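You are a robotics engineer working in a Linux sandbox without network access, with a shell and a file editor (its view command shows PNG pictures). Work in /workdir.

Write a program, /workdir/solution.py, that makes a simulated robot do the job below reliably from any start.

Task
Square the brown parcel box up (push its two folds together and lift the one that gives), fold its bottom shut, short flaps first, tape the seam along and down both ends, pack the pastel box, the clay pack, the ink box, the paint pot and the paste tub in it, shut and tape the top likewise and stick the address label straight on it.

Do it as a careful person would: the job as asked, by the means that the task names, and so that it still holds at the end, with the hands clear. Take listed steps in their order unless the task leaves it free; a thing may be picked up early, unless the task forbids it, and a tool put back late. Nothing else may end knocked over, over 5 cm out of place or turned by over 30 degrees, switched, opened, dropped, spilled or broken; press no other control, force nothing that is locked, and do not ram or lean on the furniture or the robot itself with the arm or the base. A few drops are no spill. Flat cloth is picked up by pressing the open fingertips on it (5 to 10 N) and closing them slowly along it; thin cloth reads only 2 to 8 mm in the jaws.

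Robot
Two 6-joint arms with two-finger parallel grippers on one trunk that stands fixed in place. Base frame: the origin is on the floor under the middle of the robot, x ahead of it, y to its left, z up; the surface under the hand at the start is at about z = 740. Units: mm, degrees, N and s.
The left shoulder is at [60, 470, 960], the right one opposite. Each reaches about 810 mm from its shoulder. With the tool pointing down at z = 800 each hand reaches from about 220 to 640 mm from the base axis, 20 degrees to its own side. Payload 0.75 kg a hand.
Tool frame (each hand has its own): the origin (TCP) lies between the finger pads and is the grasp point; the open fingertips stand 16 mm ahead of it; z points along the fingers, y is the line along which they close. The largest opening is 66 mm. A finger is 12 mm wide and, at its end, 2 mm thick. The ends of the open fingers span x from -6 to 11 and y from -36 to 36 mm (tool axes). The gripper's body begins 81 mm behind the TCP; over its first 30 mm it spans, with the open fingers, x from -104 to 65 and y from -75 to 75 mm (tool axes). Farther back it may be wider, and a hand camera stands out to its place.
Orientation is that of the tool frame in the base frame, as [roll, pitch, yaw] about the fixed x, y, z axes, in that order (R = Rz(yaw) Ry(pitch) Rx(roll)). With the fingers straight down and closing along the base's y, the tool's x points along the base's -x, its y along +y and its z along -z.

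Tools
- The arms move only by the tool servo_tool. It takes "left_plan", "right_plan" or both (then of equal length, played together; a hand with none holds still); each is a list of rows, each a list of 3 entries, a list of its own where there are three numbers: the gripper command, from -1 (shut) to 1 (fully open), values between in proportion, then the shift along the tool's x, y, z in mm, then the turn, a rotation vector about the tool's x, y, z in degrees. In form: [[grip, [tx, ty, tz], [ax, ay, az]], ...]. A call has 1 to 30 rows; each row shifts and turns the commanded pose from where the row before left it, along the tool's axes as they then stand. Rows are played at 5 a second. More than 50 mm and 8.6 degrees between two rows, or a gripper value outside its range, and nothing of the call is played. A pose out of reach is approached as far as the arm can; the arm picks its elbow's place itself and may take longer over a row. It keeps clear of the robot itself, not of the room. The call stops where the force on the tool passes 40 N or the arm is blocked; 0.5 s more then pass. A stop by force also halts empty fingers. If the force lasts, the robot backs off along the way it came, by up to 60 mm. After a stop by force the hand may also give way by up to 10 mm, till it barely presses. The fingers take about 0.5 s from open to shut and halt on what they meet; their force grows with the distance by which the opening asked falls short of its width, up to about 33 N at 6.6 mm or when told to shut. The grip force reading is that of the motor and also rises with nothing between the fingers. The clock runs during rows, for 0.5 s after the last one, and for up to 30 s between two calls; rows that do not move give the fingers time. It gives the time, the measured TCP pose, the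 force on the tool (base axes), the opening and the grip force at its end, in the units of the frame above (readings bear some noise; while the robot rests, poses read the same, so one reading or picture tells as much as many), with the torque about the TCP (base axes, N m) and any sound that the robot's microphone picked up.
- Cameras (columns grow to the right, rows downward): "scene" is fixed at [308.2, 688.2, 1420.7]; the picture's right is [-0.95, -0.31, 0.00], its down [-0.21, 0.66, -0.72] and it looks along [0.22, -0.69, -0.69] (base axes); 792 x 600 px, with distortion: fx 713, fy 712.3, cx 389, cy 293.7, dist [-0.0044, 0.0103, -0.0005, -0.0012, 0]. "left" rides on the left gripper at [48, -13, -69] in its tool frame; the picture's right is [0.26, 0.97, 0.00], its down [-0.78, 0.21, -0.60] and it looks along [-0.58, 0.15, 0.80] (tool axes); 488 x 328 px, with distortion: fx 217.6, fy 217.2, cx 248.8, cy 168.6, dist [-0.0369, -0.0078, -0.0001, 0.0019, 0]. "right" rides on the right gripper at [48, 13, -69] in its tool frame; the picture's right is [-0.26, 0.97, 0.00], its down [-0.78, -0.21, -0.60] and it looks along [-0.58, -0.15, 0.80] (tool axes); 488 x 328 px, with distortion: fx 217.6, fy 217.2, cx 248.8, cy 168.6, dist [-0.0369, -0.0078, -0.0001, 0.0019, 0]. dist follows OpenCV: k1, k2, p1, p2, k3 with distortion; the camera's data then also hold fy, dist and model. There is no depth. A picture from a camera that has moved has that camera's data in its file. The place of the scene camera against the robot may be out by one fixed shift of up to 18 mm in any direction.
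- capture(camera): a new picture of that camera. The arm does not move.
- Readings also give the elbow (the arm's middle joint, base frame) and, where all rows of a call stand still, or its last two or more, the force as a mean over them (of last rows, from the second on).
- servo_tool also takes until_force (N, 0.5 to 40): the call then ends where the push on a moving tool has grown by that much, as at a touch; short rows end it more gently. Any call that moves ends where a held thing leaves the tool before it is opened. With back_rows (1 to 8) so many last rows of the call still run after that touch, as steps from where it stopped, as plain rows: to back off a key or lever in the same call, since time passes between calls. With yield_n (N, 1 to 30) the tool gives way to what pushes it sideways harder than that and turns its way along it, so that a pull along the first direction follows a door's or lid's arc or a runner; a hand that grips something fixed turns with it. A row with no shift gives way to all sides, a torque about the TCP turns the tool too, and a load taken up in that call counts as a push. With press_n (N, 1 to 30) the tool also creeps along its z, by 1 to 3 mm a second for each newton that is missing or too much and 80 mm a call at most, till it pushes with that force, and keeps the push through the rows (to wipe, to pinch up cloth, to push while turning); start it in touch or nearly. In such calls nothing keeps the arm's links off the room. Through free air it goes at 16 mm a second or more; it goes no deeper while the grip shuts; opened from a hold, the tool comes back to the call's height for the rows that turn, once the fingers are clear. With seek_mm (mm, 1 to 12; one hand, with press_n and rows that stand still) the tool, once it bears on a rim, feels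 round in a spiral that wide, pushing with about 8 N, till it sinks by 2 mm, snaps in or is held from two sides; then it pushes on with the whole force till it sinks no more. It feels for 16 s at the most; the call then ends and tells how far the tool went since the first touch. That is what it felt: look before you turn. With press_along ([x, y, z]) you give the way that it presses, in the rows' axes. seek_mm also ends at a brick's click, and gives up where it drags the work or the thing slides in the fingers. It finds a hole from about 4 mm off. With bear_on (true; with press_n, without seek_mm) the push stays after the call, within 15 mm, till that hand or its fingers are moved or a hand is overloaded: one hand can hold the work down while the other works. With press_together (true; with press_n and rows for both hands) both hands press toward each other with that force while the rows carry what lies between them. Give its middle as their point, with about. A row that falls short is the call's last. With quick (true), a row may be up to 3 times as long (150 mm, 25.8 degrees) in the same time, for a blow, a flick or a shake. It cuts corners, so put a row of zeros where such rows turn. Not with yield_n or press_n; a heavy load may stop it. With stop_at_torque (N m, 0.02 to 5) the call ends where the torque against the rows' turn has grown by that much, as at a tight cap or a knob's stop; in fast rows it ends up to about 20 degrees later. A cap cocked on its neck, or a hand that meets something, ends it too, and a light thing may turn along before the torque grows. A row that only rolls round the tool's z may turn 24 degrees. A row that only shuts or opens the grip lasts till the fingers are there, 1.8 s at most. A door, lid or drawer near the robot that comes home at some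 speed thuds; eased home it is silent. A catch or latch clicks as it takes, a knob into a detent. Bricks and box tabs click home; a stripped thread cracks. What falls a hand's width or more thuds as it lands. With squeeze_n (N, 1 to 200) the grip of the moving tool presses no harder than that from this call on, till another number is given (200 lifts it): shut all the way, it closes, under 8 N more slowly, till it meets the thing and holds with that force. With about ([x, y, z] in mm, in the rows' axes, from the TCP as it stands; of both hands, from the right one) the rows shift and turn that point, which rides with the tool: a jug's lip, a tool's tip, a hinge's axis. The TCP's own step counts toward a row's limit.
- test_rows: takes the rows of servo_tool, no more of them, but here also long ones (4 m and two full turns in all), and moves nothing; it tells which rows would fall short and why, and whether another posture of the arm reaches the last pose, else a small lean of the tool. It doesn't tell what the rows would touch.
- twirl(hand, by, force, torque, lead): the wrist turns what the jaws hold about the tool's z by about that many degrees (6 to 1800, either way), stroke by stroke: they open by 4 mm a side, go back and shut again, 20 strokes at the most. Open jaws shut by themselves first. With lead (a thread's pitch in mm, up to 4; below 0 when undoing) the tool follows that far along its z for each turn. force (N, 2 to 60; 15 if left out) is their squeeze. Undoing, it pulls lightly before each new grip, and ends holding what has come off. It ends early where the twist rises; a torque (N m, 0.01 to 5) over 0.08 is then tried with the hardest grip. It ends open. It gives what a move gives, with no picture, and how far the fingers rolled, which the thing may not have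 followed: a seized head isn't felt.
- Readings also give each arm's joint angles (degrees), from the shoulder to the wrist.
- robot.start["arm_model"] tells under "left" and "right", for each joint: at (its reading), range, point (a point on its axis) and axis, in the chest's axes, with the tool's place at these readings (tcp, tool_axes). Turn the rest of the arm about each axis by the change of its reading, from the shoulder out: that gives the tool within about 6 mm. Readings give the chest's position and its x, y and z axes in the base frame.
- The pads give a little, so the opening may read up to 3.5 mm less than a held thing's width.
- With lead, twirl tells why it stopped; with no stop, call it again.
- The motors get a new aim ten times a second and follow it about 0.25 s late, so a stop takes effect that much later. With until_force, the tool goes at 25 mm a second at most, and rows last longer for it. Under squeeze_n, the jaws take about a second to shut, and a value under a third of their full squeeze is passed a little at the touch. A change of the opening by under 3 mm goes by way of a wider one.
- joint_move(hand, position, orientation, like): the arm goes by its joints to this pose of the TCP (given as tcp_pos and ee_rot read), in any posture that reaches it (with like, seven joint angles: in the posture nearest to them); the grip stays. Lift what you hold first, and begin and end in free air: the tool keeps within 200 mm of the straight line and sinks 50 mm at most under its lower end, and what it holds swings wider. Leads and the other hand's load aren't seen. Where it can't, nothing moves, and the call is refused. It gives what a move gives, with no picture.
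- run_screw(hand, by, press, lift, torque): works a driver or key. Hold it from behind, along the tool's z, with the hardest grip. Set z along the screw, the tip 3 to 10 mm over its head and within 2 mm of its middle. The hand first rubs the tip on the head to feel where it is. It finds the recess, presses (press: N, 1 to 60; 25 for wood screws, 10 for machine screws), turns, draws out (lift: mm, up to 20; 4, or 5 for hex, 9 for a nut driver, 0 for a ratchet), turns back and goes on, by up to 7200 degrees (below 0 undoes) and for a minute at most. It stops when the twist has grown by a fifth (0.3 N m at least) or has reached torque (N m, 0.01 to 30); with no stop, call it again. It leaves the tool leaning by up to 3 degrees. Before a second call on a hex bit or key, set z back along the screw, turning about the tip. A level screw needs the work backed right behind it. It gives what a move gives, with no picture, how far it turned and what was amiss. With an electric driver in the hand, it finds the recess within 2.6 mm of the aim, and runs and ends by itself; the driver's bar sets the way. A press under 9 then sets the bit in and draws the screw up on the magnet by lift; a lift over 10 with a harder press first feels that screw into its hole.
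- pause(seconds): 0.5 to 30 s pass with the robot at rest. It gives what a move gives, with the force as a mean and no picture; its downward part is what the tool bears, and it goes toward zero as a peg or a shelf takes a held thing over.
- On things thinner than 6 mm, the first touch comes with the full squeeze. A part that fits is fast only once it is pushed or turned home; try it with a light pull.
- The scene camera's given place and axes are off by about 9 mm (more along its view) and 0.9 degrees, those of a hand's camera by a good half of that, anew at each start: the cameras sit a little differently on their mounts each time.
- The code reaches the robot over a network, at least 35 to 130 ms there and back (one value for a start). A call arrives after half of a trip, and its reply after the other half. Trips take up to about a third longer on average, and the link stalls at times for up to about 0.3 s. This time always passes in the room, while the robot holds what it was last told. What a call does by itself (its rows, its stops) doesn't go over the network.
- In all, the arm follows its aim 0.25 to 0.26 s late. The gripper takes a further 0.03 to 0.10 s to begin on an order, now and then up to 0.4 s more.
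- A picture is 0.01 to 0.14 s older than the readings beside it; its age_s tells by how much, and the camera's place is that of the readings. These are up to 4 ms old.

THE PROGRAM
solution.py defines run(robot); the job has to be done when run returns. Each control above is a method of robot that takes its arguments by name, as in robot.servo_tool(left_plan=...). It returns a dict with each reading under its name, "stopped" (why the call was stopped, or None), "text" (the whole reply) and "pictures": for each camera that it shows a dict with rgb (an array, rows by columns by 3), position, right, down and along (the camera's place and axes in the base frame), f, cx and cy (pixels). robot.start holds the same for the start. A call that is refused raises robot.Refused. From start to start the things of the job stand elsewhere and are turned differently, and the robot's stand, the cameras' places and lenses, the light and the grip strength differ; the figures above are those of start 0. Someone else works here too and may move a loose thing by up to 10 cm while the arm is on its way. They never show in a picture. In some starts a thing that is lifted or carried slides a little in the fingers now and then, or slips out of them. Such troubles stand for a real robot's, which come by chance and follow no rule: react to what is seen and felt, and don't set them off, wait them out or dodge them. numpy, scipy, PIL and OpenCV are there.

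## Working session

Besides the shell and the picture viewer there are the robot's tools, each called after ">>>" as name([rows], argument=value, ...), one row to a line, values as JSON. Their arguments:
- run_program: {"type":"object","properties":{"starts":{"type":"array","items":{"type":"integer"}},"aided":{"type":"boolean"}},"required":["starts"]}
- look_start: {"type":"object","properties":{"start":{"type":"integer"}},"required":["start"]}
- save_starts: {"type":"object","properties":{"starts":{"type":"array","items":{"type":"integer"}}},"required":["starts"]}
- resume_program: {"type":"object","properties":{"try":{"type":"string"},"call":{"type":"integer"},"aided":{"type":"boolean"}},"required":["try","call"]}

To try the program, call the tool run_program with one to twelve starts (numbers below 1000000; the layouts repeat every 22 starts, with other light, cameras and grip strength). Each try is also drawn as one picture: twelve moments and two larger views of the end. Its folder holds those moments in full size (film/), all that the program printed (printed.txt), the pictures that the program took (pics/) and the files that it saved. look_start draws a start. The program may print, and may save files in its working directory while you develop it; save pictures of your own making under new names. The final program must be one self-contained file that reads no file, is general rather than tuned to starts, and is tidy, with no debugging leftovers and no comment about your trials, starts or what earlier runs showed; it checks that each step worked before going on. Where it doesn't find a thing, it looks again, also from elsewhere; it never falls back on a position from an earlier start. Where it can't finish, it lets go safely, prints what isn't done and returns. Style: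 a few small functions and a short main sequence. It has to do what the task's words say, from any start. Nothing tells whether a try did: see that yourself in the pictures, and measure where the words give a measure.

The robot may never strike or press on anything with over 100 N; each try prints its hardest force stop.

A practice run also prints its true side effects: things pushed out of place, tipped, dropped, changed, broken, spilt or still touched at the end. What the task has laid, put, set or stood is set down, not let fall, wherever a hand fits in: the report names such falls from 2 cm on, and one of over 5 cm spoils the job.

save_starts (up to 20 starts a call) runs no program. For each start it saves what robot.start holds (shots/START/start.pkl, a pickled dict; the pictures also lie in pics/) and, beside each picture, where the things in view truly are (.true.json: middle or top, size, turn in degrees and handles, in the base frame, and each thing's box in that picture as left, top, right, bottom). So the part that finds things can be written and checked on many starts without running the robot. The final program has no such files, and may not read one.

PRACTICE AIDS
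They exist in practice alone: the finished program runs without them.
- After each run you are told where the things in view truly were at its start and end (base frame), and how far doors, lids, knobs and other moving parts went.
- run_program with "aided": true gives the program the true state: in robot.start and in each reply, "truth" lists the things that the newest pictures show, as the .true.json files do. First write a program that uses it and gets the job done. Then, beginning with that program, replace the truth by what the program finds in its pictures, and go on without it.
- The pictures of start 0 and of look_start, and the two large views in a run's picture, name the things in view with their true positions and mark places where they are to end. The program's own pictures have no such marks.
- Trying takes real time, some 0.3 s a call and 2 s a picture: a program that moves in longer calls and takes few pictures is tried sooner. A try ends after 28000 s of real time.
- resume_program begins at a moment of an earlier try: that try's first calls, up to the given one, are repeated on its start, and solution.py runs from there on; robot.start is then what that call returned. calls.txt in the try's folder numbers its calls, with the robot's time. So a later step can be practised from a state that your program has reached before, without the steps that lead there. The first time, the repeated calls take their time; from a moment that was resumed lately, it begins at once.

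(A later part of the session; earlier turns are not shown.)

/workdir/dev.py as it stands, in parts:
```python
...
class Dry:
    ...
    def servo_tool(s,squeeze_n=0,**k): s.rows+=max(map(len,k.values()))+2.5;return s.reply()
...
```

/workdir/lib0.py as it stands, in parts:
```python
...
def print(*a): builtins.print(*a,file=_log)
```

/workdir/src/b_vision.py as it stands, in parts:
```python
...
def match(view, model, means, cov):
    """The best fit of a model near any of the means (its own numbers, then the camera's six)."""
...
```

```bash
cd /workdir; cat src/g_pack.py src/h_label.py src/z_main.py; cat dev.py dry.py e.py sl.sh rep.py
```

```text
# ---------------------------------------------------------------- moving the box

PACKING, SHUTTING = Place(382, 26, -25), Place(408, -22, -32)


def between_hands(place, u, z, roll, pitch=40, off=0, force=0):
    """The open left fingers and the shut right ones on opposite long walls; the left ones steer the box's roll."""
    left = place.R @ frame(vec(0, -cos(pitch), -sin(pitch)), x=Z) @ Rz(roll)
    right = Rz(-8) @ frame(vec(0, cos(35), -sin(35)), x=Z)
    return {"left": tip(place(u, 83.4 + off + 6 * sin(pitch), z), left, OPEN, force * (Z / 16 - place.v)),
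            "right": tip(place(u, -86.4 - off, z), right, SHUT, force * (Z / 16 + place.v))}


def clasp(bot, u, z, roll, force):
    box = bot.box
    bot.go(**between_hands(box, u, 190, roll, off=45))
    bot.move(**between_hands(box, u, z, roll, off=15))
    bot.settle(*HANDS)
    bot.move(step=5, **together(between_hands(box, u, z, roll), between_hands(box, u, z, roll, force=force)))


def unclasp(bot, place, u, z, model=OPEN_BOX, height=BOTTOM):
    bot.move(step=8, **between_hands(place, u, z, 180, off=25))
    bot.move(**between_hands(place, u, 230, 180, off=60))
    bot.box = place
    find_box(bot, model, height)


def slide_box(bot, goal, *looks):
    for _ in range(3):
        if bot.box.near(goal.pose, 14, 5):
            return
        clasp(bot, 0, 55, 180, 6)
        bot.move(step=10, **between_hands(goal, 0, 55, 180, force=6))
        unclasp(bot, goal, 0, 55, *looks)
    raise Trouble("the box does not slide")


def turn_over(bot):
    """turn the box over"""
    air = Place(425, -25, -28)
    clasp(bot, -35, 100, 0, 8)
    bot.move(step=15, swing=4, **together(between_hands(bot.box, -35, 160, 0, force=8), between_hands(air, 0, 175, 0, 0, force=8)))
    bot.move(swing=7.6, **together(*(between_hands(air, 0, 175, roll, 0, force=8) for roll in range(15, 181, 15))))
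    bot.move(step=15, swing=4, **between_hands(PACKING, 35, 125, 180, force=8))
    bot.move(step=8, **between_hands(PACKING, 35, 61, 180, force=8))
    unclasp(bot, PACKING, 35, 61)
    slide_box(bot, PACKING)


# ---------------------------------------------------------------- packing

UPRIGHT = np.diag([1., -1, -1])
OVER_GOODS = [{"left": spot} for spot in ((-60, 0, 290, 0), (-110, 70, 250, -40), (-110, -50, 250, 30))]


def spot_good(bot, good, views, target):
    def guesses(view):
        return [(*spot, yaw) for spot in view.blobs(good.model.colour, TABLE + TRAY + good.size[2], target, 280)
                for yaw in range(0, good.symmetry, 15)]
    found = bot.eyes.locate(views, good.model, guesses, (12, 12, 6), 1, 8)
    return None if found is None else Place(*found)


def find_goods(bot, wanted, goods):
    """Where those of the goods stand that can be seen, looking until the wanted one is among them."""
    target = vec(520, 310, TABLE + 30)
    for spots in OVER_GOODS:
        views = look(bot, target, **spots)
        places = {good.name: spot_good(bot, good, views, target) for good in goods}
        if places[wanted.name] is not None:
            return {name: place for name, place in places.items() if place is not None}
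    raise Trouble(f"I cannot find the {wanted.name}")


def grip_on(good, place, R):
    return place(0, 0, TRAY + good.size[2] - good.depth) - 14 * R[:, 2]


def choose_grip(good, places, packed):
    """The tool axes that reach the good with least roll, clear of the others, and turn least on the way to the box."""
    place, options = places[good.name], []
    others = [places[other.name](0, 0, TRAY + other.size[2]) for other in GOODS if other.name in places and other is not good]
    for k in range(0, 360, good.symmetry):
        for roll in range(-30, 31, 6):
            R = Rz(place.yaw + k) @ Rx(roll) @ Ry(good.tool[1]) @ UPRIGHT
            p = grip_on(good, place, R)
            if min(margin("left", p, R), margin("left", p - 80 * R[:, 2], R), margin("left", p + 100 * Z, R)) > 6:
                parts = p + np.array([(52, -13, -60), (0, 36, 10), (0, -36, 10)]) @ R.T
                room = min((max(np.hypot(*(part - top)[:2]) - 35, part[2] - top[2]) for part in parts for top in others), default=20)
                options.append((abs(roll) + abs(inverse("left", p, R)[5] - packed) / 30 - min(room, 20), k, roll))
    if not options:
        raise Trouble(f"the {good.name} is out of reach")
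    return min(options)[1:]


def pick_good(bot, good, goods, packed):
    """Grip a good after a close second look; tells whether it is in the fingers."""
    places = find_goods(bot, good, goods)
    place, (k, roll) = places[good.name], choose_grip(good, places, packed)
    R = Rz(place.yaw + k) @ Rx(roll) @ Ry(good.tool[1]) @ UPRIGHT
    p = grip_on(good, place, R)
    bot.go(left=To(p - 80 * R[:, 2] + 90 * Z, R, OPEN))
    bot.move(left=To(p - 80 * R[:, 2]))
    bot.settle("left")
    found = bot.eyes.fit(bot.eyes.snap("left"), good.model, [place.pose], (6, 6, 3), 8)
    if found is not None:
        R = Rz(found[2] - place.yaw) @ R
        p = grip_on(good, Place(*found), R)
        bot.move(step=15, left=[To(p - 55 * R[:, 2], R), To(p)])
        bot.settle("left")
        bot.grip("left", SHUT)
        if not holds(bot, good):
            bot.grip("left", OPEN)
    bot.move(left=[To(bot.aim("left").p + 40 * Z), To(p + 205 * Z, within_reach("left", p + 205 * Z, R, 10))])
    return holds(bot, good)


def holds(bot, good):
    return -6 < bot.width("left") - good.size[1] < 4


def over_spot(box, good, share, z):
    """The way point that holds a good z over the box's floor, and this share of the way from the middle to its spot."""
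    R = box.R @ Rz(good.tool[0]) @ Ry(good.tool[1]) @ UPRIGHT
    p = box(share * good.spot[0], share * good.spot[1], 6 + z + good.size[2] - good.depth) - 14 * R[:, 2]
    return To(p, within_reach("left", p, R, 5))


WAY_IN = ((.45, 188), (.5, 140), (.72, 100), (.9, 60), (.97, 32))


def put_in(bot, good):
    """Lower a good onto its spot; if it meets something on the way, try again nearer to the corner."""
    way = [over_spot(bot.box, good, *at) for at in WAY_IN]
    bot.go(left=way[0])
    bot.settle("left")
    bot.move(step=15, left=way[1:])
    bot.settle("left")
    for share in (1, 1.1, .9):
        bot.move(step=6, left=[over_spot(bot.box, good, share, z) for z in (30, 0)])
        if (bot.pose("left")[0] - bot.aim("left").p)[2] < 11:
            break
    bot.grip("left", min(1, (good.size[1] + 12) / 33 - 1))
    bot.move(step=15, left=way[::-1])


def pack_good(bot, good, goods):
    packed = inverse("left", *over_spot(bot.box, good, 1, 60)[:2])[5]
    for _ in range(5):
        try:
            if pick_good(bot, good, goods, packed):
                return put_in(bot, good)
        except Slipped:
            bot.rest(2)
            bot.move(step=15, left=To(vec(*bot.aim("left").p[:2], max(bot.aim("left").p[2], TABLE + 220))))
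    raise Trouble(f"I cannot get hold of the {good.name}")


def pack(bot):
    """pack the goods"""
    bot.go(right=park("right"))
    for k, good in enumerate(GOODS):
        pack_good(bot, good, GOODS[k:])


def to_shutting(bot):
    """slide"""
    find_box(bot, OPEN_BOX, BOTTOM)
    slide_box(bot, SHUTTING)


# ---------------------------------------------------------------- the label

def find_label(bot):
    target = vec(670, -230, TABLE + 75)

    def guesses(view):
        return [(*spot, yaw) for spot in view.blobs("white", target[2], target, 230) for yaw in range(-45, 46, 15)]
    rounds = [{"right": spot} for spot in ((-110, -20, 230, 0), (-130, 60, 200, -20), (-100, -100, 200, 30))]
    return Place(*find(bot, "label", LABEL, guesses, (12, 12, 6), target, rounds, 1))


def level_grip(yaw, pitch):
    return Rz(yaw) @ frame(vec(cos(pitch), 0, -sin(pitch)), y=-Z)


PEELING = ((-117, 0, 120), (-102, 0, 83), (-56, 0, 80), (-72, 0, 87), (-107, 0, 100), (-167, 0, 135), (-180, 0, 215))


def label_skew(label):
    """The angle between hand and label at which the wrist can follow the peeling."""
    return max(range(-32, 1, 4), key=lambda skew: skew / 20 + min(12, *(
        margin("right", label(*point), level_grip(label.yaw + skew, 20)) for point in PEELING)))


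def take_label(bot, label, skew):
    """Pinch the label's free end and peel it off the feeder."""
    path = [To(label(*point)) for point in PEELING]
    bot.go(right=To(label(-150, 0, 220), level_grip(label.yaw + skew, 20), -.3))
    bot.move(right=path[:2])
    bot.settle("right")
    bot.move(step=8, right=path[2])
    bot.settle("right")
    bot.grip("right", SHUT)
    bot.move(step=6, right=path[3:5])
    bot.move(step=15, right=path[5:])


def stick_label(bot, skew):
    """Let the far end of the label down on the lid, pin it with the left hand, and wipe it on."""
    box, v = bot.box, -39
    finger = box.lean(-20, 38, 60)

    def hand(u, z):
        return To(box(u, v, TOP + z), level_grip(box.yaw + skew, 25))

    def wipe(u, z=-4):
        return tip(box(u, v, TOP + z), finger, SHUT, -4 * Z * (z < 0))
    bot.go(right=hand(-45, 110))
    bot.move(step=10, right=hand(-33, 80))
    bot.settle("right")
    bot.go(left=tip(box(20, 50, TOP + 90), finger, SHUT))
    bot.move(step=5, right=[hand(-35, 60), hand(-46, 40)])
    bot.move(left=wipe(42, 25))
    bot.move(step=6, left=wipe(42))
    bot.move(step=5, right=hand(-56, 16))
    bot.move(step=8, left=wipe(2))
    bot.grip("right", -.6)
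    bot.move(step=5, right=[hand(-70, 14), hand(-100, 22)])
    bot.move(right=To(box(-105, v - 45, TOP + 110), level_grip(box.yaw + skew, 50)))
    bot.move(step=8, left=wipe(-50))
    bot.move(left=[wipe(-50, 40), To(box(-20, 110, TOP + 130))])


def label(bot):
    """stick the label on"""
    bot.go(left=park("left"))
    label = find_label(bot)
    skew = label_skew(label)
    if skew < -12:
        slide_box(bot, Place(415, -35, SHUTTING.yaw - skew), PARCEL, TOP)
        bot.go(left=park("left"))
        label = find_label(bot)
    take_label(bot, label, skew)
    stick_label(bot, skew)
    bot.go(left=park("left"), right=park("right"))


# ---------------------------------------------------------------- the job

STEPS = (survey, make_room, open_box, open_box2, stand, square, fold_bottom, tape_bottom, turn_over, pack, to_shutting, fold_top, tape_top, label)


def let_go(bot):
    """Put down what the hands hold and lift them clear."""
    def lift():
        bot.move(step=12, **{hand: To(bot.pose(hand)[0] + max(0, TABLE + 260 - bot.pose(hand)[0][2]) * Z, push=NONE) for hand in HANDS})

    def release():
        bot.move(**{hand: [To(grip=OPEN, push=NONE)] * 4 for hand in HANDS})
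    for act in (lift, lambda: bot.put_down(bot)) * bool(bot.put_down) + (release, lift):
        try:
            act()
        except (Trouble, bot.robot.Refused):
            continue


def run(robot):
    bot = Worker(robot)
    for done, step in enumerate(STEPS):
        try:
            step(bot)
        except (Trouble, robot.Refused) as trouble:
            let_go(bot)
            print(f"Stopped: {trouble}. Not done: " + "; ".join(left.__doc__ for left in STEPS[done:]))
            return
    print("The parcel is packed, taped and labelled.")
"""Development harness: logging against the truth, collision warnings, snapshots, watchdog."""
import sys,glob,pickle,signal,time,re,copy,os,traceback,builtins,warnings,types
warnings.simplefilter('ignore')
import numpy as np,cv2
cv2.setNumThreads(1)
import ctypes
if not os.environ.get('NOMALLOC'): _c=ctypes.CDLL('libc.so.6');_c.mallopt(-3,1<<25);_c.mallopt(-1,1<<27)
np.set_printoptions(precision=1,suppress=True,linewidth=220)
SRC=''.join(open(f).read() for f in sorted(glob.glob('/workdir/src/*.py')))
import linecache
linecache.cache['build']=(len(SRC),None,SRC.splitlines(True),'build')
B=types.ModuleType('build');sys.modules['build']=B;exec(compile(SRC,'build','exec'),B.__dict__)
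vec,Z=B.vec,B.Z
LOG=[None]
def log(*a):
    s=re.sub(r'\[ +','[',re.sub(r'  +',' ',' '.join(map(str,a)))).replace(',','')
    if LOG[0]: LOG[0].write(s+'\n');LOG[0].flush()
    elif 'WARN' in s or 'EXC' in s: builtins.print(s)
def I(v): return np.round(v).astype(int)
def where():
    f=sys._getframe(2);o=[]
    while f:
        if f.f_code.co_filename=='build' and 'self' not in f.f_code.co_varnames and not f.f_code.co_name.startswith('<'): o.append(f'{f.f_code.co_name}:{f.f_lineno-f.f_code.co_firstlineno}')
        f=f.f_back
    return o[0] if o else '?'
def balls(h,p,R,g):
    q=B.inverse(h,p,R);el,w=B.links(h,q)[:2];o=16.5*(g+1);s=B.SIDE[h]
    A=[(0,k*(o+d),z,r) for k in(-1,1) for d,z,r in((1,10,6),(3,-4,9),(6,-20,14),(9,-42,22))]
    A+=[(0,y,-85,21) for y in(-60,-30,0,30,60)]+[(48,13*s,-69,16),(-10,0,-115,28),(-50,0,-118,22),(-82,0,-115,29),(0,0,-150,32),(0,0,-200,32)]
    A=np.array(A,float);P=np.c_[p+A[:,:3]@R.T,A[:,3]]
    return np.r_[P,[[*(w+(el-w)*t),30] for t in np.arange(.12,1.01,.11)]],q
def gap(A,C): return (np.linalg.norm(A[:,None,:3]-C[None,:,:3],axis=2)-A[:,None,3]-C[None,:,3]).min()
class Proxy:
    def __init__(s,robot,n=0): s.r,s.n,s.T,s.new,s.start,s.pic,s.k=robot,n,{},{},robot.start,None,0;s.Refused=robot.Refused;s.note(robot.start)
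    def note(s,r):
        s.new={t['name'].replace('brown parcel ',''):t for t in r.get('truth',[])};s.T.update(s.new)
        for l in r.get('text','').split('\n'):
            if 'heard' in l: log(f'  #{s.n}',l)
    def __getattr__(s,k):
        def call(**kw):
            r=getattr(s.r,k)(**kw);s.n+=1;s.note(r)
            if k=='capture': s.pic=r['pictures'][kw['camera']]
            return r
        return call
    def state(s):
        T=s.new;o=''
        if 'box' in T: b=T['box'];o+=f' | box{I(b["centre"])} y{b["yaw"]:.0f} t{b["tilt"]}'
        for k,t in sorted(T.items()):
            if k.startswith('box ') and 'now' in t and k!='box back wall' and abs(t['now'])>2.5 and not(k=='box right wall' and 'box left wall' in T): o+=' '+''.join(w[0] for w in k.split()[1:3])+f'{t["now"]:.0f}'
        return o
class Dry:
    class Refused(Exception): pass
    def __init__(s,n): s.start={k:v for k,v in pickle.load(open(f'/workdir/shots/{n}/start.pkl','rb')).items()};s.bot=None;s.rows=0
    def reply(s):
        r=dict(s.start,stopped=None,text='')
        for h,a in s.bot.arm.items():
            r[h+'_tcp_pos']=list(a.aim.p);r[h+'_ee_rot']=list(B.Rotation.from_matrix(a.aim.R).as_euler('xyz',degrees=True));r[h+'_width']=max(3,33*(a.aim.grip+1))
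        return r
    def servo_tool(s,squeeze_n=0,**k): s.rows+=max(map(len,k.values()))+2.5;return s.reply()
    def pause(s,**k): return s.reply()
    def capture(s,camera): return s.start
OBST={'h':None}
play0=B.Arms.play
def play(self,points,*more):
    w=where();worst={};now={h:self.aim(h) for h in B.HANDS};last={};free=sys._getframe(2).f_code.co_name=='go'
    for k in range(len(next(iter(points.values())))):
        now.update({h:p[k] for h,p in points.items()});A={h:balls(h,t.p,B.within_reach(h,t.p,t.R),t.grip) for h,t in now.items()};c={'arms':gap(A['left'][0],A['right'][0])-12}
        for h in points:
            P,q=A[h];m=np.minimum(q-B.LOWEST,B.HIGHEST-q);c[f'{h} J{m.argmin()+1}']=m.min()-2;c[h+' table']=(P[8:,2]-P[8:,3]).min()-743;c[h+' reach']=B.REACH+3-B.stretch(h,now[h].p,now[h].R)
            if h in last: c[h+' fast']=22-np.abs(q-last[h]).max()
            last[h]=q;N=P[P[:,0]-P[:,3]<175]
            if len(N): c[h+' stand']=(N[:,2]-N[:,3]).min()-840
            if free and OBST['h'] and self.box is not None:
                c[h+' box']=(np.linalg.norm(np.maximum(np.abs(self.box.local(P[:,:3]))-(114,84,OBST['h']),0),axis=1)-P[:,3]).min()-10
        for key,v in c.items():
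            if v<worst.get(key,(0,))[0]: worst[key]=(v,k)
    if worst: log(f'  WARN {w}',{k:(round(float(v[0])),v[1]) for k,v in worst.items()})
    try: play0(self,points,*more)
    except B.Trouble:
        log('  TEXT',[(k,v) for k,v in self.reply.items() if 'joint' in k],self.reply['text'][-300:].replace('\n',' / '));raise
    finally:
        o=f'#{self.robot.n} {w} t{self.reply["clock"]:.0f}'
        for h in points: o+=f' {h[0]}:{I(self.fingertip(h))} e{I(self.pose(h)[0]-self.aim(h).p)} F{I(self.reply[h+"_contact_force"])} w{self.width(h):.0f}'
        g=self.robot.new.get('red tape gun');ro=getattr(self,'roller',None)
        if g and ro is not None and self.arm['right'].weight: o=re.sub(r' r:.*? w',' w',o)+f' RO{I(ro.at())} ld{I(ro.lead)} gun{I(self.box.local(vec(*g["centre"]))-ro.top*Z)} foot{g["foot_top_z"][0]-740-ro.top:.0f} t{g["tilt"]}';log(o)
        else: log(o+self.robot.state())
    for hook in HOOKS: hook(self,w)
HOOKS=[]
B.Arms.play=play
def over(v,model,x,col=(0,255,0),im=None):
    im=v.rgb.copy() if im is None else im;G=model.groups(*x[:-6]);W=B.outline(v,G,x[-6:])
    if len(W):
        for a,b in np.clip(v.pixels(W@v.local(np.vstack(G),x[-6:])),-2000,2000): cv2.line(im,tuple((a*16).astype(int)),tuple(((a*3+b*2)*3.2).astype(int)),col,1,cv2.LINE_AA,4)
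    return im
def name_of(m): return next((k for k,v in vars(B).items() if v is m),None) or next((g.name.split()[0] for g in B.GOODS if g.model is m),m.colour or 'model')
def truth_of(name,T):
    try:
        if name in('FLAT_BOX','LYING_BOX'): b=T['box'];return vec(*b['centre'][:2],b['yaw']+90,*([wall(T)]*(name!='FLAT_BOX')))
        if name=='GUN': b=T['red tape gun'];return vec(*b['centre'][:2],b['yaw'])
        if name=='LABEL': b=T['address label'];return vec(*b['centre'][:2],b['yaw']+90)
        for g in B.GOODS:
            if g.name.startswith(name): return vec(*T[g.name]['centre'][:2],T[g.name]['yaw'])
        b=T['box'];yaw=(b['yaw']+128)%180-128;a=wall(T);S=B.Rz(yaw);k=1 if (vec(*b['centre'])-vec(*T['box inside']['top']))@S[:,1]>0 else -1
        c=vec(*b['centre'])-k*S@vec(81.7*B.cos(a),81.7*B.sin(a),0);return vec(*c[:2],yaw,a)
    except Exception as e: return None
def wall(T): return T['box left wall']['now'] if 'box left wall' in T else T['box right wall']['now'] if 'box right wall' in T else 180-T['box back wall']['now']
snap0,fit0=B.Eyes.snap,B.Eyes.fit
def snap(self,camera,cover=True):
    v=snap0(self,camera,cover);r=self.arms.robot;v.n=r.n;v.T={**r.T};v.fresh=dict(r.new)
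    if LOG[0]:
        pic=dict(r.pic);pic['rgb']=cv2.imencode('.jpg',np.asarray(pic['rgb'])[:,:,::-1],[cv2.IMWRITE_JPEG_QUALITY,97,cv2.IMWRITE_JPEG_SAMPLING_FACTOR,cv2.IMWRITE_JPEG_SAMPLING_FACTOR_444])[1]
        pickle.dump(dict(cam=camera,pic=pic,r={k:x for k,x in self.arms.reply.items() if k!='pictures'},T=v.T,state=self.state,cov=self.cov,where=where(),box=self.arms.box),open(f'ov/{r.n:03d}.pkl','wb'))
    return v
def fit(self,view,model,guesses=None,doubt=None,least=12):
    t0=time.time();self.last=None;x=fit0(self,view,model,guesses,doubt,least);m=self.last;name=name_of(model);t=truth_of(name,view.T)
    if m is None: log(f'  fit {name} #{view.n} no guess');return x
    k=len(m.x)-6;e=None if t is None or not k else B.wrap(m.x[:k][:len(t)]-t[:k])
    log(f'  fit {name} #{view.n} {view.camera} {"ok" if x is not None else "NO"} q{m.quality:.2f} n{m.seen} s{m.score:.0f} x{m.x[:k]} err{e} {time.time()-t0:.1f}s')
    cv2.imwrite(f'ov/{view.n:03d}_{name}.jpg',over(view,model,m.x,(0,255,0) if x is not None else(255,0,255))[:,:,::-1]);return x
B.Worker.note=lambda s,*a:log('  NOTE',*a)
R0=B.Roller.__init__
def R1(s,bot,*a): R0(s,bot,*a);bot.roller=s
B.Roller.__init__=R1
def make(upto=None,resume=None,limit=1800,extra=None,only=None):
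    def run(robot):
        def alarm(*a): raise SystemError('watchdog')
        signal.signal(signal.SIGALRM,alarm);signal.alarm(limit);t0=time.time()
        dry=isinstance(robot,Dry)
        if not dry: LOG[0]=open('log.txt','w');os.makedirs('ov',exist_ok=True);B.Eyes.snap,B.Eyes.fit=snap,fit
        proxy=Proxy(robot);names=[s.__name__ for s in B.STEPS];first=0
        if resume and not dry:
            proxy.n,proxy.T,state=pickle.load(open(f'/workdir/runs/{resume[0]}/{resume[1]}.pkl','rb'));bot=B.Worker(proxy);eyes=state.pop('eyes');bot.__dict__.update(state);bot.eyes.state,bot.eyes.cov=eyes;first=names.index(resume[1]) if resume[1] in names else 0;[setattr(a,'sag',getattr(a,'sag',np.zeros(6))) for a in bot.arm.values()]
        else: bot=B.Worker(proxy)
        if dry: robot.bot=bot
        step=None
        try:
            for step in only or B.STEPS[first:names.index(upto)+1 if upto else None]:
                log(f'== {step.__name__} #{proxy.n} real {time.time()-t0:.0f}')
                OBST['h']=HEIGHTS.get(step.__name__)
                if not dry: pickle.dump((proxy.n,proxy.T,{**{k:v for k,v in vars(bot).items() if k not in('robot','eyes','reply','roller','views')},'reply':{k:v for k,v in bot.reply.items() if k!='pictures'},'eyes':(bot.eyes.state,bot.eyes.cov)}),open(f'{step.__name__}.pkl','wb'))
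                step(bot)
            if extra: extra(bot)
            builtins.print('DONE',f'{time.time()-t0:.0f}s');log('== done',bot.eyes.state[:12],bot.eyes.state[15:27])
        except Exception as e:
            tb=[f'{x.name}:{x.lineno}' for x in traceback.extract_tb(e.__traceback__)[1:]]
            log('EXC',repr(e)[:200],tb);dry or builtins.print('EXC',step and step.__name__,repr(e)[:120])
            if not dry and not isinstance(e,SystemError): proxy.capture(camera='scene')
        signal.alarm(0)
    return run
HEIGHTS={'square':252,'fold_bottom':252,'tape_bottom':176,'turn_over':176,'pack':172,'to_shutting':172,'fold_top':172,'tape_top':95,'label':95}
import sys;sys.path.insert(0,'/workdir')
from dev import *
L=pickle.load(open('/workdir/layouts.pkl','rb'))
GX={15:459,12:470,9:559}
for n in map(int,sys.argv[1:] or [11]):
    T={k.replace('brown parcel ',''):t for k,t in L[n%22].items()};t=T['box inside'];flat=vec(*(vec(*t['top'])+B.Rz(t['yaw']+90)@vec(40,0,0))[:2],t['yaw']+90);seen=[0]
    def locate(self,views,model,guesses,doubt,agree=2,least=0):
        name=name_of(model);bot=self.arms
        if name=='FLAT_BOX': x=flat if bot.box is None else sys._getframe(3).f_locals['goal']
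        elif name=='GUN': x=vec(GX.get(n,496),flat[1]-365,0) if bot.gun is None else bot.gun.pose
        elif name=='LABEL' or any(g.model is model for g in B.GOODS): x=truth_of(name,T)
        else: G=guesses(views[0]) if callable(guesses) else guesses;x=vec(*G[len(G)//2+(len(G)==5)])
        self.state=np.append(self.state[:36],x);return x
    B.Eyes.locate=locate;B.Eyes.fit=lambda s,v,m,g=None,*a,**k:s.state[36:] if g is None else g[0];B.Eyes.learn_mount=lambda s,h:True
    B.holds=lambda b,g:True;w0=B.Arms.width;B.Arms.width=lambda s,h:22 if sys._getframe(1).f_code.co_name=='take_gun' else s.reply[h+'_width']
    if hasattr(B,'hold_of_gun'): B.hold_of_gun=lambda *a:None
    B.tape_shows=lambda *a:True;rt=B.run_tape;B.run_tape=lambda *a,rt=rt:rt(*a) or True
    r=Dry(n);print('--',n);make(limit=200)(r);print('sim s',r.rows/5)
def sub(f,a,b,n=None):
    f=f if '/' in f or f.endswith('.py') else next(__import__('glob').iglob(f'/workdir/src/{f}_*.py'))
    s=open(f).read();assert a in s,(f,a);open(f,'w').write(s.replace(a,b))
def cut(f,a,z,b):
    """replace from a up to (not including) z"""
    f=f if '/' in f or f.endswith('.py') else next(__import__('glob').iglob(f'/workdir/src/{f}_*.py'))
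    s=open(f).read();i=s.index(a);j=s.index(z,i+1) if z else len(s);open(f,'w').write(s[:i]+b+s[j:])
#!/bin/bash
# sl.sh run from-pattern [to-pattern]: short log
sed -n "/$2/,/${3:-NEVER}/p" runs/$1/log.txt | sed 's/| box/|/; s/ t90//' | sed "${X:-s/ [a-z][a-z]-\?[0-9]\+//g}" | cut -c1-${W:-150}
exec(''.join(open('/workdir/src/'+f).read() for f in('a_base.py','b_vision.py','c_models.py')))
import pickle,time,copy
from vd import *
np.set_printoptions(precision=1,suppress=True,linewidth=200)
class Fake:
    def capture(s,camera): return {'pictures':{camera:s.d['pic']}}
def setup(D):
    r=Fake();r.start=D[0]['r'];a=Arms(r);return a,Eyes(a)
def at(a,d): a.robot.d=d;a.reply=d['r']
def over(v,model,x,col=(0,255,0),im=None):
    im=v.rgb.copy() if im is None else im;G=model.groups(*x[:-6]);W=outline(v,G,x[-6:])
    if len(W):
      for a,b in np.clip(v.pixels(W@v.local(np.vstack(G),x[-6:])),-2000,2000): cv2.line(im,tuple((a*16).astype(int)),tuple(((a+b)*8).astype(int)),col,1,cv2.LINE_AA,4)
    return im
def blobs(view,colour,z,centre,within):
    n,_,st,c=cv2.connectedComponentsWithStats(cv2.morphologyEx(((view.mask(colour)>.5)&(view.covered==0)).astype(np.uint8),cv2.MORPH_CLOSE,np.ones((7,7))))
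    P=[view.ground(c[i],z)[:2] for i in np.argsort(-st[1:,4])+1 if st[i,4]>120]
    return [p for p in P if np.hypot(*(p-centre))<within][:3]
```

```bash
cd /workdir; for s in 1 9; do echo "--- $s"; W=135 ./sl.sh 086_start$s '== tape_bottom' 'return_gun' | grep -v 'fit \|take_gun\|look:' | head -48; done
```

```text
--- 1
== tape_bottom #132 real 176
#146 run_tape:3 t302 w22 RO[169 -49 71] ld[0 0 0] gun[240 -50 215] foot53 t92
#147 run_tape:5 t303 w22 RO[137 0 19] ld[0 0 0] gun[187 2 172] foot18 t91
#149 run_tape:5 t304 w22 RO[144 -1 21] ld[1 0 3] gun[193 -1 161] foot8
#151 up_the_far_end:2 t306 w22 RO[139 0 -42] ld[0 0 5] gun[204 -2 92] foot-67 t91
#152 up_the_far_end:3 t307 w22 RO[131 -2 -48] ld[0 0 2] gun[194 -4 86] foot-73
#153 up_the_far_end:4 t308 w22 l:[396 -34 917] e[3 0 9] F[-2 3 19] w49 RO[130 -3 -48] ld[-2 1 3] gun[191 -4 87] foot-71
 #154 heard: rip
#154 up_the_far_end:7 t309 w23 RO[117 2 -36] ld[0 -1 5] gun[189 -1 96] foot-63 t91
 #155 heard: rip
#155 up_the_far_end:7 t311 w23 RO[110 0 -44] ld[0 -2 -1] gun[185 -4 87] foot-70 t92
#156 up_the_far_end:7 t312 w23 RO[109 -2 -36] ld[0 -2 -2] gun[182 -5 97] foot-58 t91
 #157 heard: rip
#157 up_the_far_end:7 t314 w23 RO[109 0 -22] ld[0 -1 -1] gun[182 -3 111] foot-44 t92
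 #158 heard: rip
#158 up_the_far_end:7 t315 w23 RO[109 0 -8] ld[0 -1 -1] gun[181 -3 125] foot-30 t92
#159 up_the_far_end:7 t316 w23 RO[109 -1 -2] ld[0 -2 -3] gun[181 -4 131] foot-24 t92
 #160 heard: rip
#160 up_the_far_end:9 t318 w22 RO[104 -1 20] ld[0 -1 -4] gun[169 -3 152] foot-7 t91
#161 up_the_far_end:11 t319 w22 l:[396 -34 917] e[3 0 9] F[1 0 18] w49 RO[103 4 13] ld[0 2 0] gun[168 1 145] foot-14
#162 along_the_seam:5 t320 w22 RO[107 -1 12] ld[0 4 0] gun[167 0 145] foot-14
#163 along_the_seam:5 t322 w22 RO[99 -3 13] ld[-2 4 0] gun[151 -3 149] foot-7
 #164 heard: rip
#164 along_the_seam:5 t324 w22 RO[71 -1 13] ld[-6 7 0] gun[113 0 152] foot-3
 #165 heard: rip
#165 along_the_seam:5 t326 w22 RO[45 0 13] ld[-9 7 0] gun[83 0 154] foot-4
#166 along_the_seam:7 t330 l:[431 4 958] e[2 0 3] F[-7 5 0] w33 RO[42 1 13] ld[-10 7 0] gun[81 1 154] foot-3
#167 along_the_seam:8 t332 l:[431 4 924] e[2 1 5] F[-3 0 23] w32 RO[41 1 13] ld[-10 7 0] gun[80 1 154] foot-3
 #168 heard: rip
#168 along_the_seam:10 t335 w22 RO[8 3 13] ld[-10 7 0] gun[35 3 156] foot-4
 #169 heard: rip
#169 along_the_seam:10 t336 w22 RO[-21 1 13] ld[-9 5 0] gun[6 1 157] foot-4
 #170 heard: rip
#170 along_the_seam:10 t338 w22 RO[-51 1 13] ld[-9 5 0] gun[-25 2 157] foot-4
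 #171 heard: rip
#171 along_the_seam:10 t340 w22 RO[-79 1 13] ld[-9 4 0] gun[-53 2 157] foot-5
 #172 heard: rip
#172 along_the_seam:10 t341 w22 RO[-98 0 13] ld[-8 4 0] gun[-71 2 157] foot-5
#173 along_the_seam:12 t344 w22 RO[-132 3 7] ld[-8 3 0] gun[-115 3 152] foot-11
#174 down_the_near_end:3 t350 w22 RO[-131 7 13] ld[0 0 0] gun[-207 3 135] foot-11 t92
#175 down_the_near_end:5 t352 w22 RO[-131 7 5] ld[0 0 0] gun[-220 2 117] foot-19 t93
#176 down_the_near_end:5 t353 w22 RO[-133 2 -7] ld[-1 -4 -9] gun[-222 -2 105] foot-31 t92
#177 down_the_near_end:6 t354 w22 l:[431 5 924] e[3 2 5] F[5 -5 21] w32 RO[-128 1 -14] ld[-2 -6 -11] gun[-216 -4 100] foot-38 t92
 #178 heard: rip
#178 down_the_near_end:8 t355 w22 RO[-123 2 -2] ld[0 -6 -10] gun[-213 -5 108] foot-32 t94
#179 down_the_near_end:8 t357 w22 RO[-120 1 -6] ld[0 -7 -15] gun[-212 -6 101] foot-40 t94
 #180 heard: rip
#180 down_the_near_end:8 t358 w22 RO[-119 1 -18] ld[0 -7 -18] gun[-211 -6 88] foot-53 t94
--- 9
== tape_bottom #126 real 172
#142 run_tape:3 t303 w22 RO[173 -25 59] ld[0 0 0] gun[241 -27 200] foot37 t97
#143 run_tape:5 t304 w22 RO[134 1 25] ld[0 0 0] gun[183 13 173] foot18 t92
#145 run_tape:5 t305 w22 RO[138 0 27] ld[2 -1 0] gun[187 8 167] foot13
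#147 up_the_far_end:2 t307 w22 RO[138 1 -46] ld[2 -1 -2] gun[202 9 86] foot-73
#148 up_the_far_end:3 t308 w22 RO[124 0 -49] ld[3 -1 -3] gun[188 10 82] foot-77
#149 up_the_far_end:4 t309 w22 l:[392 -27 918] e[2 1 10] F[-4 4 21] w50 RO[122 -1 -47] ld[3 -1 -1] gun[184 7 85] foot-74
#150 up_the_far_end:7 t310 w23 RO[103 2 -40] ld[0 -5 0] gun[178 9 89] foot-68 t91
#151 up_the_far_end:7 t312 w23 RO[100 -3 -42] ld[0 -6 -4] gun[174 2 87] foot-68 t91
 #152 heard: rip
#152 up_the_far_end:7 t313 w24 RO[95 -3 -32] ld[0 -4 -6] gun[170 4 99] foot-56
#153 up_the_far_end:7 t314 w25 RO[89 0 -19] ld[0 -2 -7] gun[165 7 112] foot-45 t88
#154 up_the_far_end:7 t316 w25 RO[88 -2 -18] ld[0 -3 -9] gun[163 6 115] foot-43 t87
#155 up_the_far_end:7 t317 w25 RO[85 0 -1] ld[0 -1 -6] gun[162 6 131] foot-27 t87
#156 up_the_far_end:9 t320 w22 RO[103 -2 23] ld[0 -1 -7] gun[168 3 151] foot-8 t89
 #157 heard: rip
#157 up_the_far_end:11 t321 w22 l:[391 -28 918] e[2 0 10] F[-3 5 20] w50 RO[103 5 17] ld[0 2 0] gun[166 6 145] foot-14 t88
#158 along_the_seam:5 t322 w22 RO[109 -4 16] ld[0 4 0] gun[166 3 146] foot-15 t86
#159 along_the_seam:5 t324 w22 RO[118 -13 -3] ld[-2 7 0] gun[166 -1 132] foot-26 t84
 #160 heard: rip
#160 along_the_seam:5 t326 w24 RO[98 -8 -18] ld[-12 15 0] gun[137 6 121] foot-44 t85
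#161 along_the_seam:5 t328 w24 RO[92 -4 -26] ld[-20 19 0] gun[126 7 117] foot-50 t82
 WARN along_the_seam:7 {'arms': (-9 3)}
#162 along_the_seam:7 t333 l:[438 5 957] e[1 0 2] F[-6 5 -2] w34 RO[27 6 -28] ld[-20 20 0] gun[64 15 105] foot-54 t85
#163 along_the_seam:8 t335 l:[439 7 923] e[2 3 5] F[0 -1 21] w32 RO[27 6 -28] ld[-20 20 0] gun[64 15 106] foot-54 t85
 #164 heard: snap
#164 along_the_seam:10 t338 w22 RO[6 7 -41] ld[-20 20 0] gun[31 16 96] foot-68 t85
#165 along_the_seam:10 t339 w22 RO[-3 2 -50] ld[-19 16 0] gun[20 11 88] foot-78 t85
 WARN along_the_seam:10 {'arms': (-7 5)}
#166 along_the_seam:10 t341 w23 RO[-12 3 -52] ld[-20 14 0] gun[10 9 88] foot-79 t86
 WARN along_the_seam:10 {'arms': (-7 0)}
#167 along_the_seam:10 t343 w23 RO[-12 -1 -52] ld[-20 13 0] gun[5 7 89] foot-78 t86
#168 along_the_seam:10 t344 w25 RO[-19 2 -53] ld[-20 13 0] gun[-1 9 91] foot-77 t82
#169 along_the_seam:12 t347 w30 RO[-42 10 -45] ld[-20 12 0] gun[-26 14 106] foot-57 t73
#170 down_the_near_end:3 t353 w28 RO[-119 12 -27] ld[0 0 0] gun[-194 -1 103] foot-10 t71
#171 down_the_near_end:5 t355 w28 RO[-118 13 -31] ld[0 0 0] gun[-209 0 88] foot-9 t71
#172 down_the_near_end:5 t356 w28 RO[-120 10 -37] ld[-5 -8 -20] gun[-216 -4 80] foot-9 t70
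#173 down_the_near_end:6 t358 w29 l:[434 5 923] e[-2 1 4] F[-1 0 22] w32 RO[-118 4 -38] ld[-10 -14 -20] gun[-213 -10 79] foot-9 t69
#174 down_the_near_end:8 t359 w29 RO[-83 0 -38] ld[0 -16 -20] gun[-180 -11 78] foot-9 t70
#175 down_the_near_end:8 t361 w28 RO[-41 -2 -40] ld[0 -16 -20] gun[-138 -9 76] foot-13 t70
#176 down_the_near_end:8 t364 w28 RO[-6 2 -49] ld[0 -15 -20] gun[-102 -9 67] foot-23 t71
#177 down_the_near_end:8 t367 w27 RO[30 1 -60] ld[0 -16 -20] gun[-64 -10 57] foot-36 t72
#178 cut_off:4 t369 w22 RO[65 -3 -70] ld[0 -16 -20] gun[-16 -13 46] foot-82 t82
#179 cut_off:4 t372 w22 RO[93 -11 -96] ld[0 -14 -20] gun[28 -15 20] foot-130 t87
#180 cut_off:4 t374 w22 RO[124 -8 -102] ld[0 -8 -20] gun[71 -9 21] foot-137 t86
#181 cut_off:4 t376 w22 RO[156 -9 -102] ld[0 -3 -17] gun[118 -9 26] foot-137 t86
#182 cut_off:4 t379 w22 RO[191 -5 -99] ld[0 3 -14] gun[167 -4 34] foot-132 t86
#183 cut_off:8 t385 w22 l:[435 6 923] e[-2 2 5] F[-8 5 20] w33 RO[15 0 -74] ld[0 0 0] gun[-12 0 60] foot-98 t88
```

```bash
cd /workdir; cat > st.py <<'E'
import re,glob,sys
for f in sorted(glob.glob('runs/08[3-9]*/log.txt')):
    out=[];cur=None
    for l in open(f):
        m=re.match(r'#\d+ (\w+):(\d+) .*RO\[(-?\d+) (-?\d+) (-?\d+)\]',l)
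        if not m: continue
        k=m[1]+m[2];u,v,z=map(int,m.group(3,4,5))
        if k=='run_tape3': cur={'far':[],'land':[],'z':[],'near':[],'cut':[]};out.append(cur)
        if cur is None: continue
        if k=='up_the_far_end7': cur['far'].append(u)
        if k=='along_the_seam5': cur['land'].append(u)
        if k in('along_the_seam5','along_the_seam10'): cur['z'].append(z)
        if k=='down_the_near_end8': cur['near'].append(u)
        if k=='cut_off4': cur['cut'].append(u)
    for c in out: print(f[5:17],'far',c['far'][1::2],'land',c['land'][:2],'z',c['z'][::4],'near',c['near'],'cut',c['cut'])
E
python3 st.py | sed 's/,//g'
```

```text
086_start1/l far [110 109 109] land [107 99] z [12 13 13] near [-123 -120 -119 -118] cut [-114 -111]
086_start1/l far [109 107 107] land [107 101] z [12 13 13] near [-123 -119 -119 -118] cut [-113 -111]
086_start1/l far [109 109 108] land [107 98] z [11 13 12] near [-122 -118 -118 -117] cut [-113 -110]
086_start13/ far [114 113 113] land [106 98] z [15 14 14] near [-115 -112 -111 -109] cut [-104 -103]
086_start13/ far [112 109 108] land [108 99] z [13 13 4] near [-110 -103 -101 -100] cut [-97 -97]
086_start13/ far [113 111 109] land [107 99] z [13 13 3] near [-108 -103 -102 -102] cut [-99 -98]
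086_start16/ far [111 110 109] land [105 98] z [13 12 12] near [-122 -118 -117 -116] cut [-111 -109]
086_start6/l far [110 110 110] land [106 100] z [13 15 15] near [-123 -121 -120 -118] cut [-114 -111]
086_start6/l far [113 109 109] land [106 102] z [12 14 14] near [-118 -115 -115 -114] cut [-110 -108]
086_start6/l far [110 109 109] land [108 101] z [13 14 14] near [] cut []
086_start8/l far [115 114 113] land [106 97] z [12 12 13] near [-120 -114 -113 -112] cut [-110 -110]
086_start8/l far [112 111 109] land [107 95] z [11 12 12] near [-117 -110 -108 -107] cut [-105 -106]
086_start9/l far [100 89 85] land [109 118] z [16 -41 -53] near [-83 -41 -6 30] cut [65 93 124 156 191]
```

```bash
cd /workdir; W=330 ./sl.sh 086_start4 '== stand ' | tail -14; grep -h "out of reach\|fell short" runs/0[78]*/log.txt runs/0[78]*/printed.txt 2>/dev/null | cut -c1-400 | tail -8; W=200 ./sl.sh 086_start3 '== make_room' | tail -12
```

```text
== stand #74 real 100
#75 stand_up:7 t165 l:[346 301 1024] e[-1 -1 3] F[3 -3 0] w66 r:[357 -154 946] e[0 5 5] F[1 0 2] w66 |[476 -27 742] y-90 t0
#76 stand_up:7 t166 l:[319 328 1027] e[-1 -2 3] F[3 -1 1] w66 r:[338 -114 967] e[-2 5 5] F[0 1 2] w66 |[476 -27 742] y-90 t0
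#77 stand_up:8 t168 r:[338 -114 896] e[-2 5 4] F[0 1 2] w66 |[476 -27 742] y-90 t0
#78 stand_up:9 t169 r:[390 -104 879] e[-1 5 4] F[-2 -3 2] w66 |[476 -27 742] y-90 t0
#79 stand_up:10 t170 r:[391 -105 889] e[0 4 3] F[0 0 -4] w66 |[476 -27 742] y-90 t0
#80 pinch_flap:1 t171 r:[391 -106 891] e[1 4 5] F[0 1 0] w3 |[475 -19 747] y-92 t4
#81 stand_up:12 t172 r:[380 -106 947] e[0 4 3] F[0 1 -3] w3 |[425 -40 779] y-91 t18
#82 stand_up:14 t179 r:[392 -134 982] e[2 -1 1] F[5 4 0] w3 |[432 43 932] y-178 t107
#83 stand_up:16 t182 r:[382 -111 964] e[-4 10 21] F[-8 -4 15] w3 |[421 53 879] y-178 t94
 TEXT [('left_joint angles' [30.0 -12.4 0.0 106.9 -1.0 84.7 31.5]) ('right_joint angles' [50.7 16.8 0.0 84.3 -5.7 66.1 51.7]) ("right joints allow a turn about the tool's z of" [120.0 -220.0])] f reach approached as far as the arm can: row 1 (row 1: the arm can't take that pose from this posture; short by 0.0 mm and 3.0 degrees)
#84 stand_up:17 t184 r:[381 -110 964] e[0 0 0] F[-1 -1 -1] w53 |[407 59 866] y-173
EXC Trouble('a hand fell short') ['stand:966' 'stand_up:915' 'grip:324' 'move:278' 'play:78' 'play:291']
EXC Trouble('a hand fell short') ['open_box2:912' 'bend_over:829' 'move:269' 'play:76' 'play:281']
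EXC Trouble('a hand fell short') ['open_box2:912' 'bend_over:830' 'settle:307' 'move:269' 'play:76' 'play:281']
EXC Trouble('a hand fell short') ['make_room:788' 'move:269' 'play:76' 'play:281']
EXC Trouble('a hand fell short') ['stand:966' 'stand_up:915' 'grip:324' 'move:278' 'play:78' 'play:291']
EXC open_box2 Trouble('a hand fell short')
EXC open_box2 Trouble('a hand fell short')
EXC make_room Trouble('a hand fell short')
EXC stand Trouble('a hand fell short')
== make_room #20 real 26
#21 make_room:12 t46 l:[358 9 885] e[1 -1 4] F[-2 4 0] w0 r:[371 -257 881] e[1 1 2] F[-3 -2 0] w0 |[399 -77 742] y-96 t0
#22 make_room:12 t47 l:[347 10 873] e[1 -1 3] F[-2 2 0] w0 r:[365 -271 872] e[2 1 2] F[-3 -2 0] w0 |[399 -77 742] y-96 t0
#23 make_room:13 t48 l:[347 12 767] e[1 1 2] F[1 -1 2] w0 r:[365 -269 767] e[2 2 2] F[1 0 1] w0 |[399 -77 742] y-96 t0
 TEXT [('left_joint angles' [56.6 39.5 0.0 92.7 6.8 26.9 100.3]) ('right_joint angles' [29.6 22.7 0.0 122.6 12.6 30.0 -65.0]) ("left joints allow a turn about the tool's z of" [270.0 -70.0]) ("right j
#24 make_room:14 t50 l:[346 14 748] e[0 0 0] F[0 0 1] w0 r:[364 -270 753] e[0 0 0] F[0 1 2] w0 |[399 -77 742] y-96 t0
EXC Trouble('stopped in row 3 (right hand): the force on the tool passed its limit at 43 N (the readings are from after the stop); the commanded pose is now the measured one') ['make_room:832' 'move:2
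```

```bash
cd /workdir; cp solution.py stub.py; cat > solution.py <<'E'
def run(robot):
    def P(r,t): print(t,r['left_tcp_pos'],r['left_ee_rot'],r['stopped'],[l for l in r['text'].splitlines() if 'reach' in l or 'command' in l])
    P(robot.start,'start')
    r=robot.servo_tool(left_plan=[[1,[-40,0,0],[0,0,0]]]*4);P(r,'out4')
    r=robot.servo_tool(left_plan=[[1,[40,0,0],[0,0,0]]]*4);P(r,'back4')
    r=robot.servo_tool(left_plan=[[1,[-40,0,0],[0,0,0]]]*7);P(r,'out7')
    r=robot.servo_tool(left_plan=[[1,[0,0,0],[0,0,0]]]*2);P(r,'zero')
    r=robot.servo_tool(left_plan=[[1,[40,0,0],[0,0,0]]]*7);P(r,'back7')
    r=robot.joint_move(hand='left',position=[355,220,1024],orientation=[180,0,180]);P(r,'jm')
    r=robot.joint_move(hand='left',position=[355,220,1024],orientation=[180,0,180]);P(r,'jm');print(r['clock'])
    r=robot.joint_move(hand='left',position=[356,220,1024],orientation=[180,0,180]);P(r,'jm');print(r['clock'])
E
```

```text
(no output)
```

>>> run_program(starts=[0])

```text
start 0: the program ran to its end; ended at 10 s after 8 calls; force stops 0; side effects: none; picture: runs/087_start0/film.png
truly, at the start (base frame, mm): brown parcel box middle [474.0, -17.0, 742.0], turned -87.0 degrees; pastel box middle [565.0, 349.0, 757.0], turned -66.0 degrees; brown parcel box inside top [435.0, -18.0, 823.0], turned -87.0 degrees; clay pack middle [474.0, 357.0, 760.0], turned -66.0 degrees; ink box middle [399.0, 329.0, 773.0], turned -66.0 degrees; paint pot middle [517.0, 261.0, 769.0], turned 24.0 degrees; paste tub middle [437.0, 242.0, 764.0], turned 24.0 degrees; address label middle [677.0, -245.0, 815.0], turned -107.0 degrees; brown parcel box front bottom flap middle [388.0, -21.0, 742.0], turned to 0.0 degrees (shut 90.0, open 0.0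); brown parcel box left bottom flap middle [390.0, 10.0, 748.0], turned to 0.0 degrees (shut 90.0, open 0.0); goods tray middle [492.0, 316.0, 745.0], turned -66.0 degrees; brown parcel box back bottom flap middle [395.0, -180.0, 751.0], turned to 0.0 degrees (shut 90.0, open 0.0); brown parcel box left wall middle [473.0, 13.0, 748.0], turned to 2.0 degrees (shut 90.0, open 0.0); brown parcel box back wall middle [481.0, -176.0, 751.0], turned to 178.0 degrees (shut 90.0, open 0.0); brown parcel box left top flap middle [555.0, 17.0, 748.0], turned to 0.0 degrees (shut 90.0, open 0.0); brown parcel box front top flap middle [560.0, -13.0, 742.0], turned to 0.0 degrees (shut 90.0, open 0.0)
truly, at the end (base frame, mm): brown parcel box middle [474.0, -17.0, 742.0], turned -87.0 degrees; pastel box middle [565.0, 349.0, 757.0], turned -66.0 degrees; brown parcel box inside top [435.0, -18.0, 823.0], turned -87.0 degrees; clay pack middle [474.0, 357.0, 760.0], turned -66.0 degrees; ink box middle [399.0, 329.0, 773.0], turned -66.0 degrees; paint pot middle [517.0, 261.0, 769.0], turned 24.0 degrees; paste tub middle [437.0, 242.0, 764.0], turned 24.0 degrees; address label middle [677.0, -245.0, 815.0], turned -107.0 degrees; brown parcel box front bottom flap middle [388.0, -21.0, 742.0], turned to 0.0 degrees (shut 90.0, open 0.0); brown parcel box left bottom flap middle [390.0, 10.0, 748.0], turned to 0.0 degrees (shut 90.0, open 0.0); goods tray middle [492.0, 316.0, 745.0], turned -66.0 degrees; brown parcel box back bottom flap middle [395.0, -180.0, 751.0], turned to 0.0 degrees (shut 90.0, open 0.0); brown parcel box left wall middle [473.0, 13.0, 748.0], turned to 2.0 degrees (shut 90.0, open 0.0); brown parcel box back wall middle [481.0, -176.0, 751.0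], turned to 178.0 degrees (shut 90.0, open 0.0); brown parcel box left top flap middle [555.0, 17.0, 748.0], turned to 0.0 degrees (shut 90.0, open 0.0); brown parcel box front top flap middle [560.0, -13.0, 742.0], turned to 0.0 degrees (shut 90.0, open 0.0)
truly, parts that move: brown parcel box front bottom flap turns from 90 (shut) to 0 (open) degrees: 0 at the start, 0 to 0 on the way, 0 at the end; brown parcel box left bottom flap turns from 90 (shut) to 0 (open) degrees: 0 at the start, 0 to 0 on the way, 0 at the end; brown parcel box back bottom flap turns from 90 (shut) to 0 (open) degrees: 0 at the start, 0 to 0 on the way, 0 at the end; brown parcel box left wall turns from 90 (shut) to 0 (open) degrees: 2 at the start, 2 to 2 on the way, 2 at the end; brown parcel box back wall turns from 90 (shut) to 0 (open) degrees: 178 at the start, 178 to 178 on the way, 178 at the end; brown parcel box left top flap turns from 90 (shut) to 0 (open) degrees: 0 at the start, 0 to 0 on the way, 0 at the end; brown parcel box front top flap turns from 90 (shut) to 0 (open) degrees: 0 at the start, 0 to 0 on the way, 0 at the end
start [355.1, 219.6, 1024.5] [179.4, -0.7, 179.9] None []
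out4 [513.4, 220.6, 1020.4] [179.6, -0.9, -179.9] None []
back4 [357.8, 220.2, 1022.0] [179.2, -1.1, 179.7] None []
out7 [542.4, 221.3, 1021.4] [179.7, -0.9, 180.0] None ['left hand out of reach, approached as far as the arm can: row 5 (row 5: the arm is stretched; short by 15.0 mm and 0.0 degrees)']
zero [542.4, 221.3, 1021.7] [179.7, -0.8, 180.0] None []
back7 [262.3, 219.4, 1022.0] [179.2, -0.7, 179.8] None []
jm [352.4, 221.9, 1017.3] [179.6, -0.6, 180.0] None []
jm [352.9, 221.4, 1018.1] [179.4, -0.8, -180.0] None []
9.2
jm [353.0, 221.3, 1018.2] [179.4, -0.8, -180.0] None []
10.0
```

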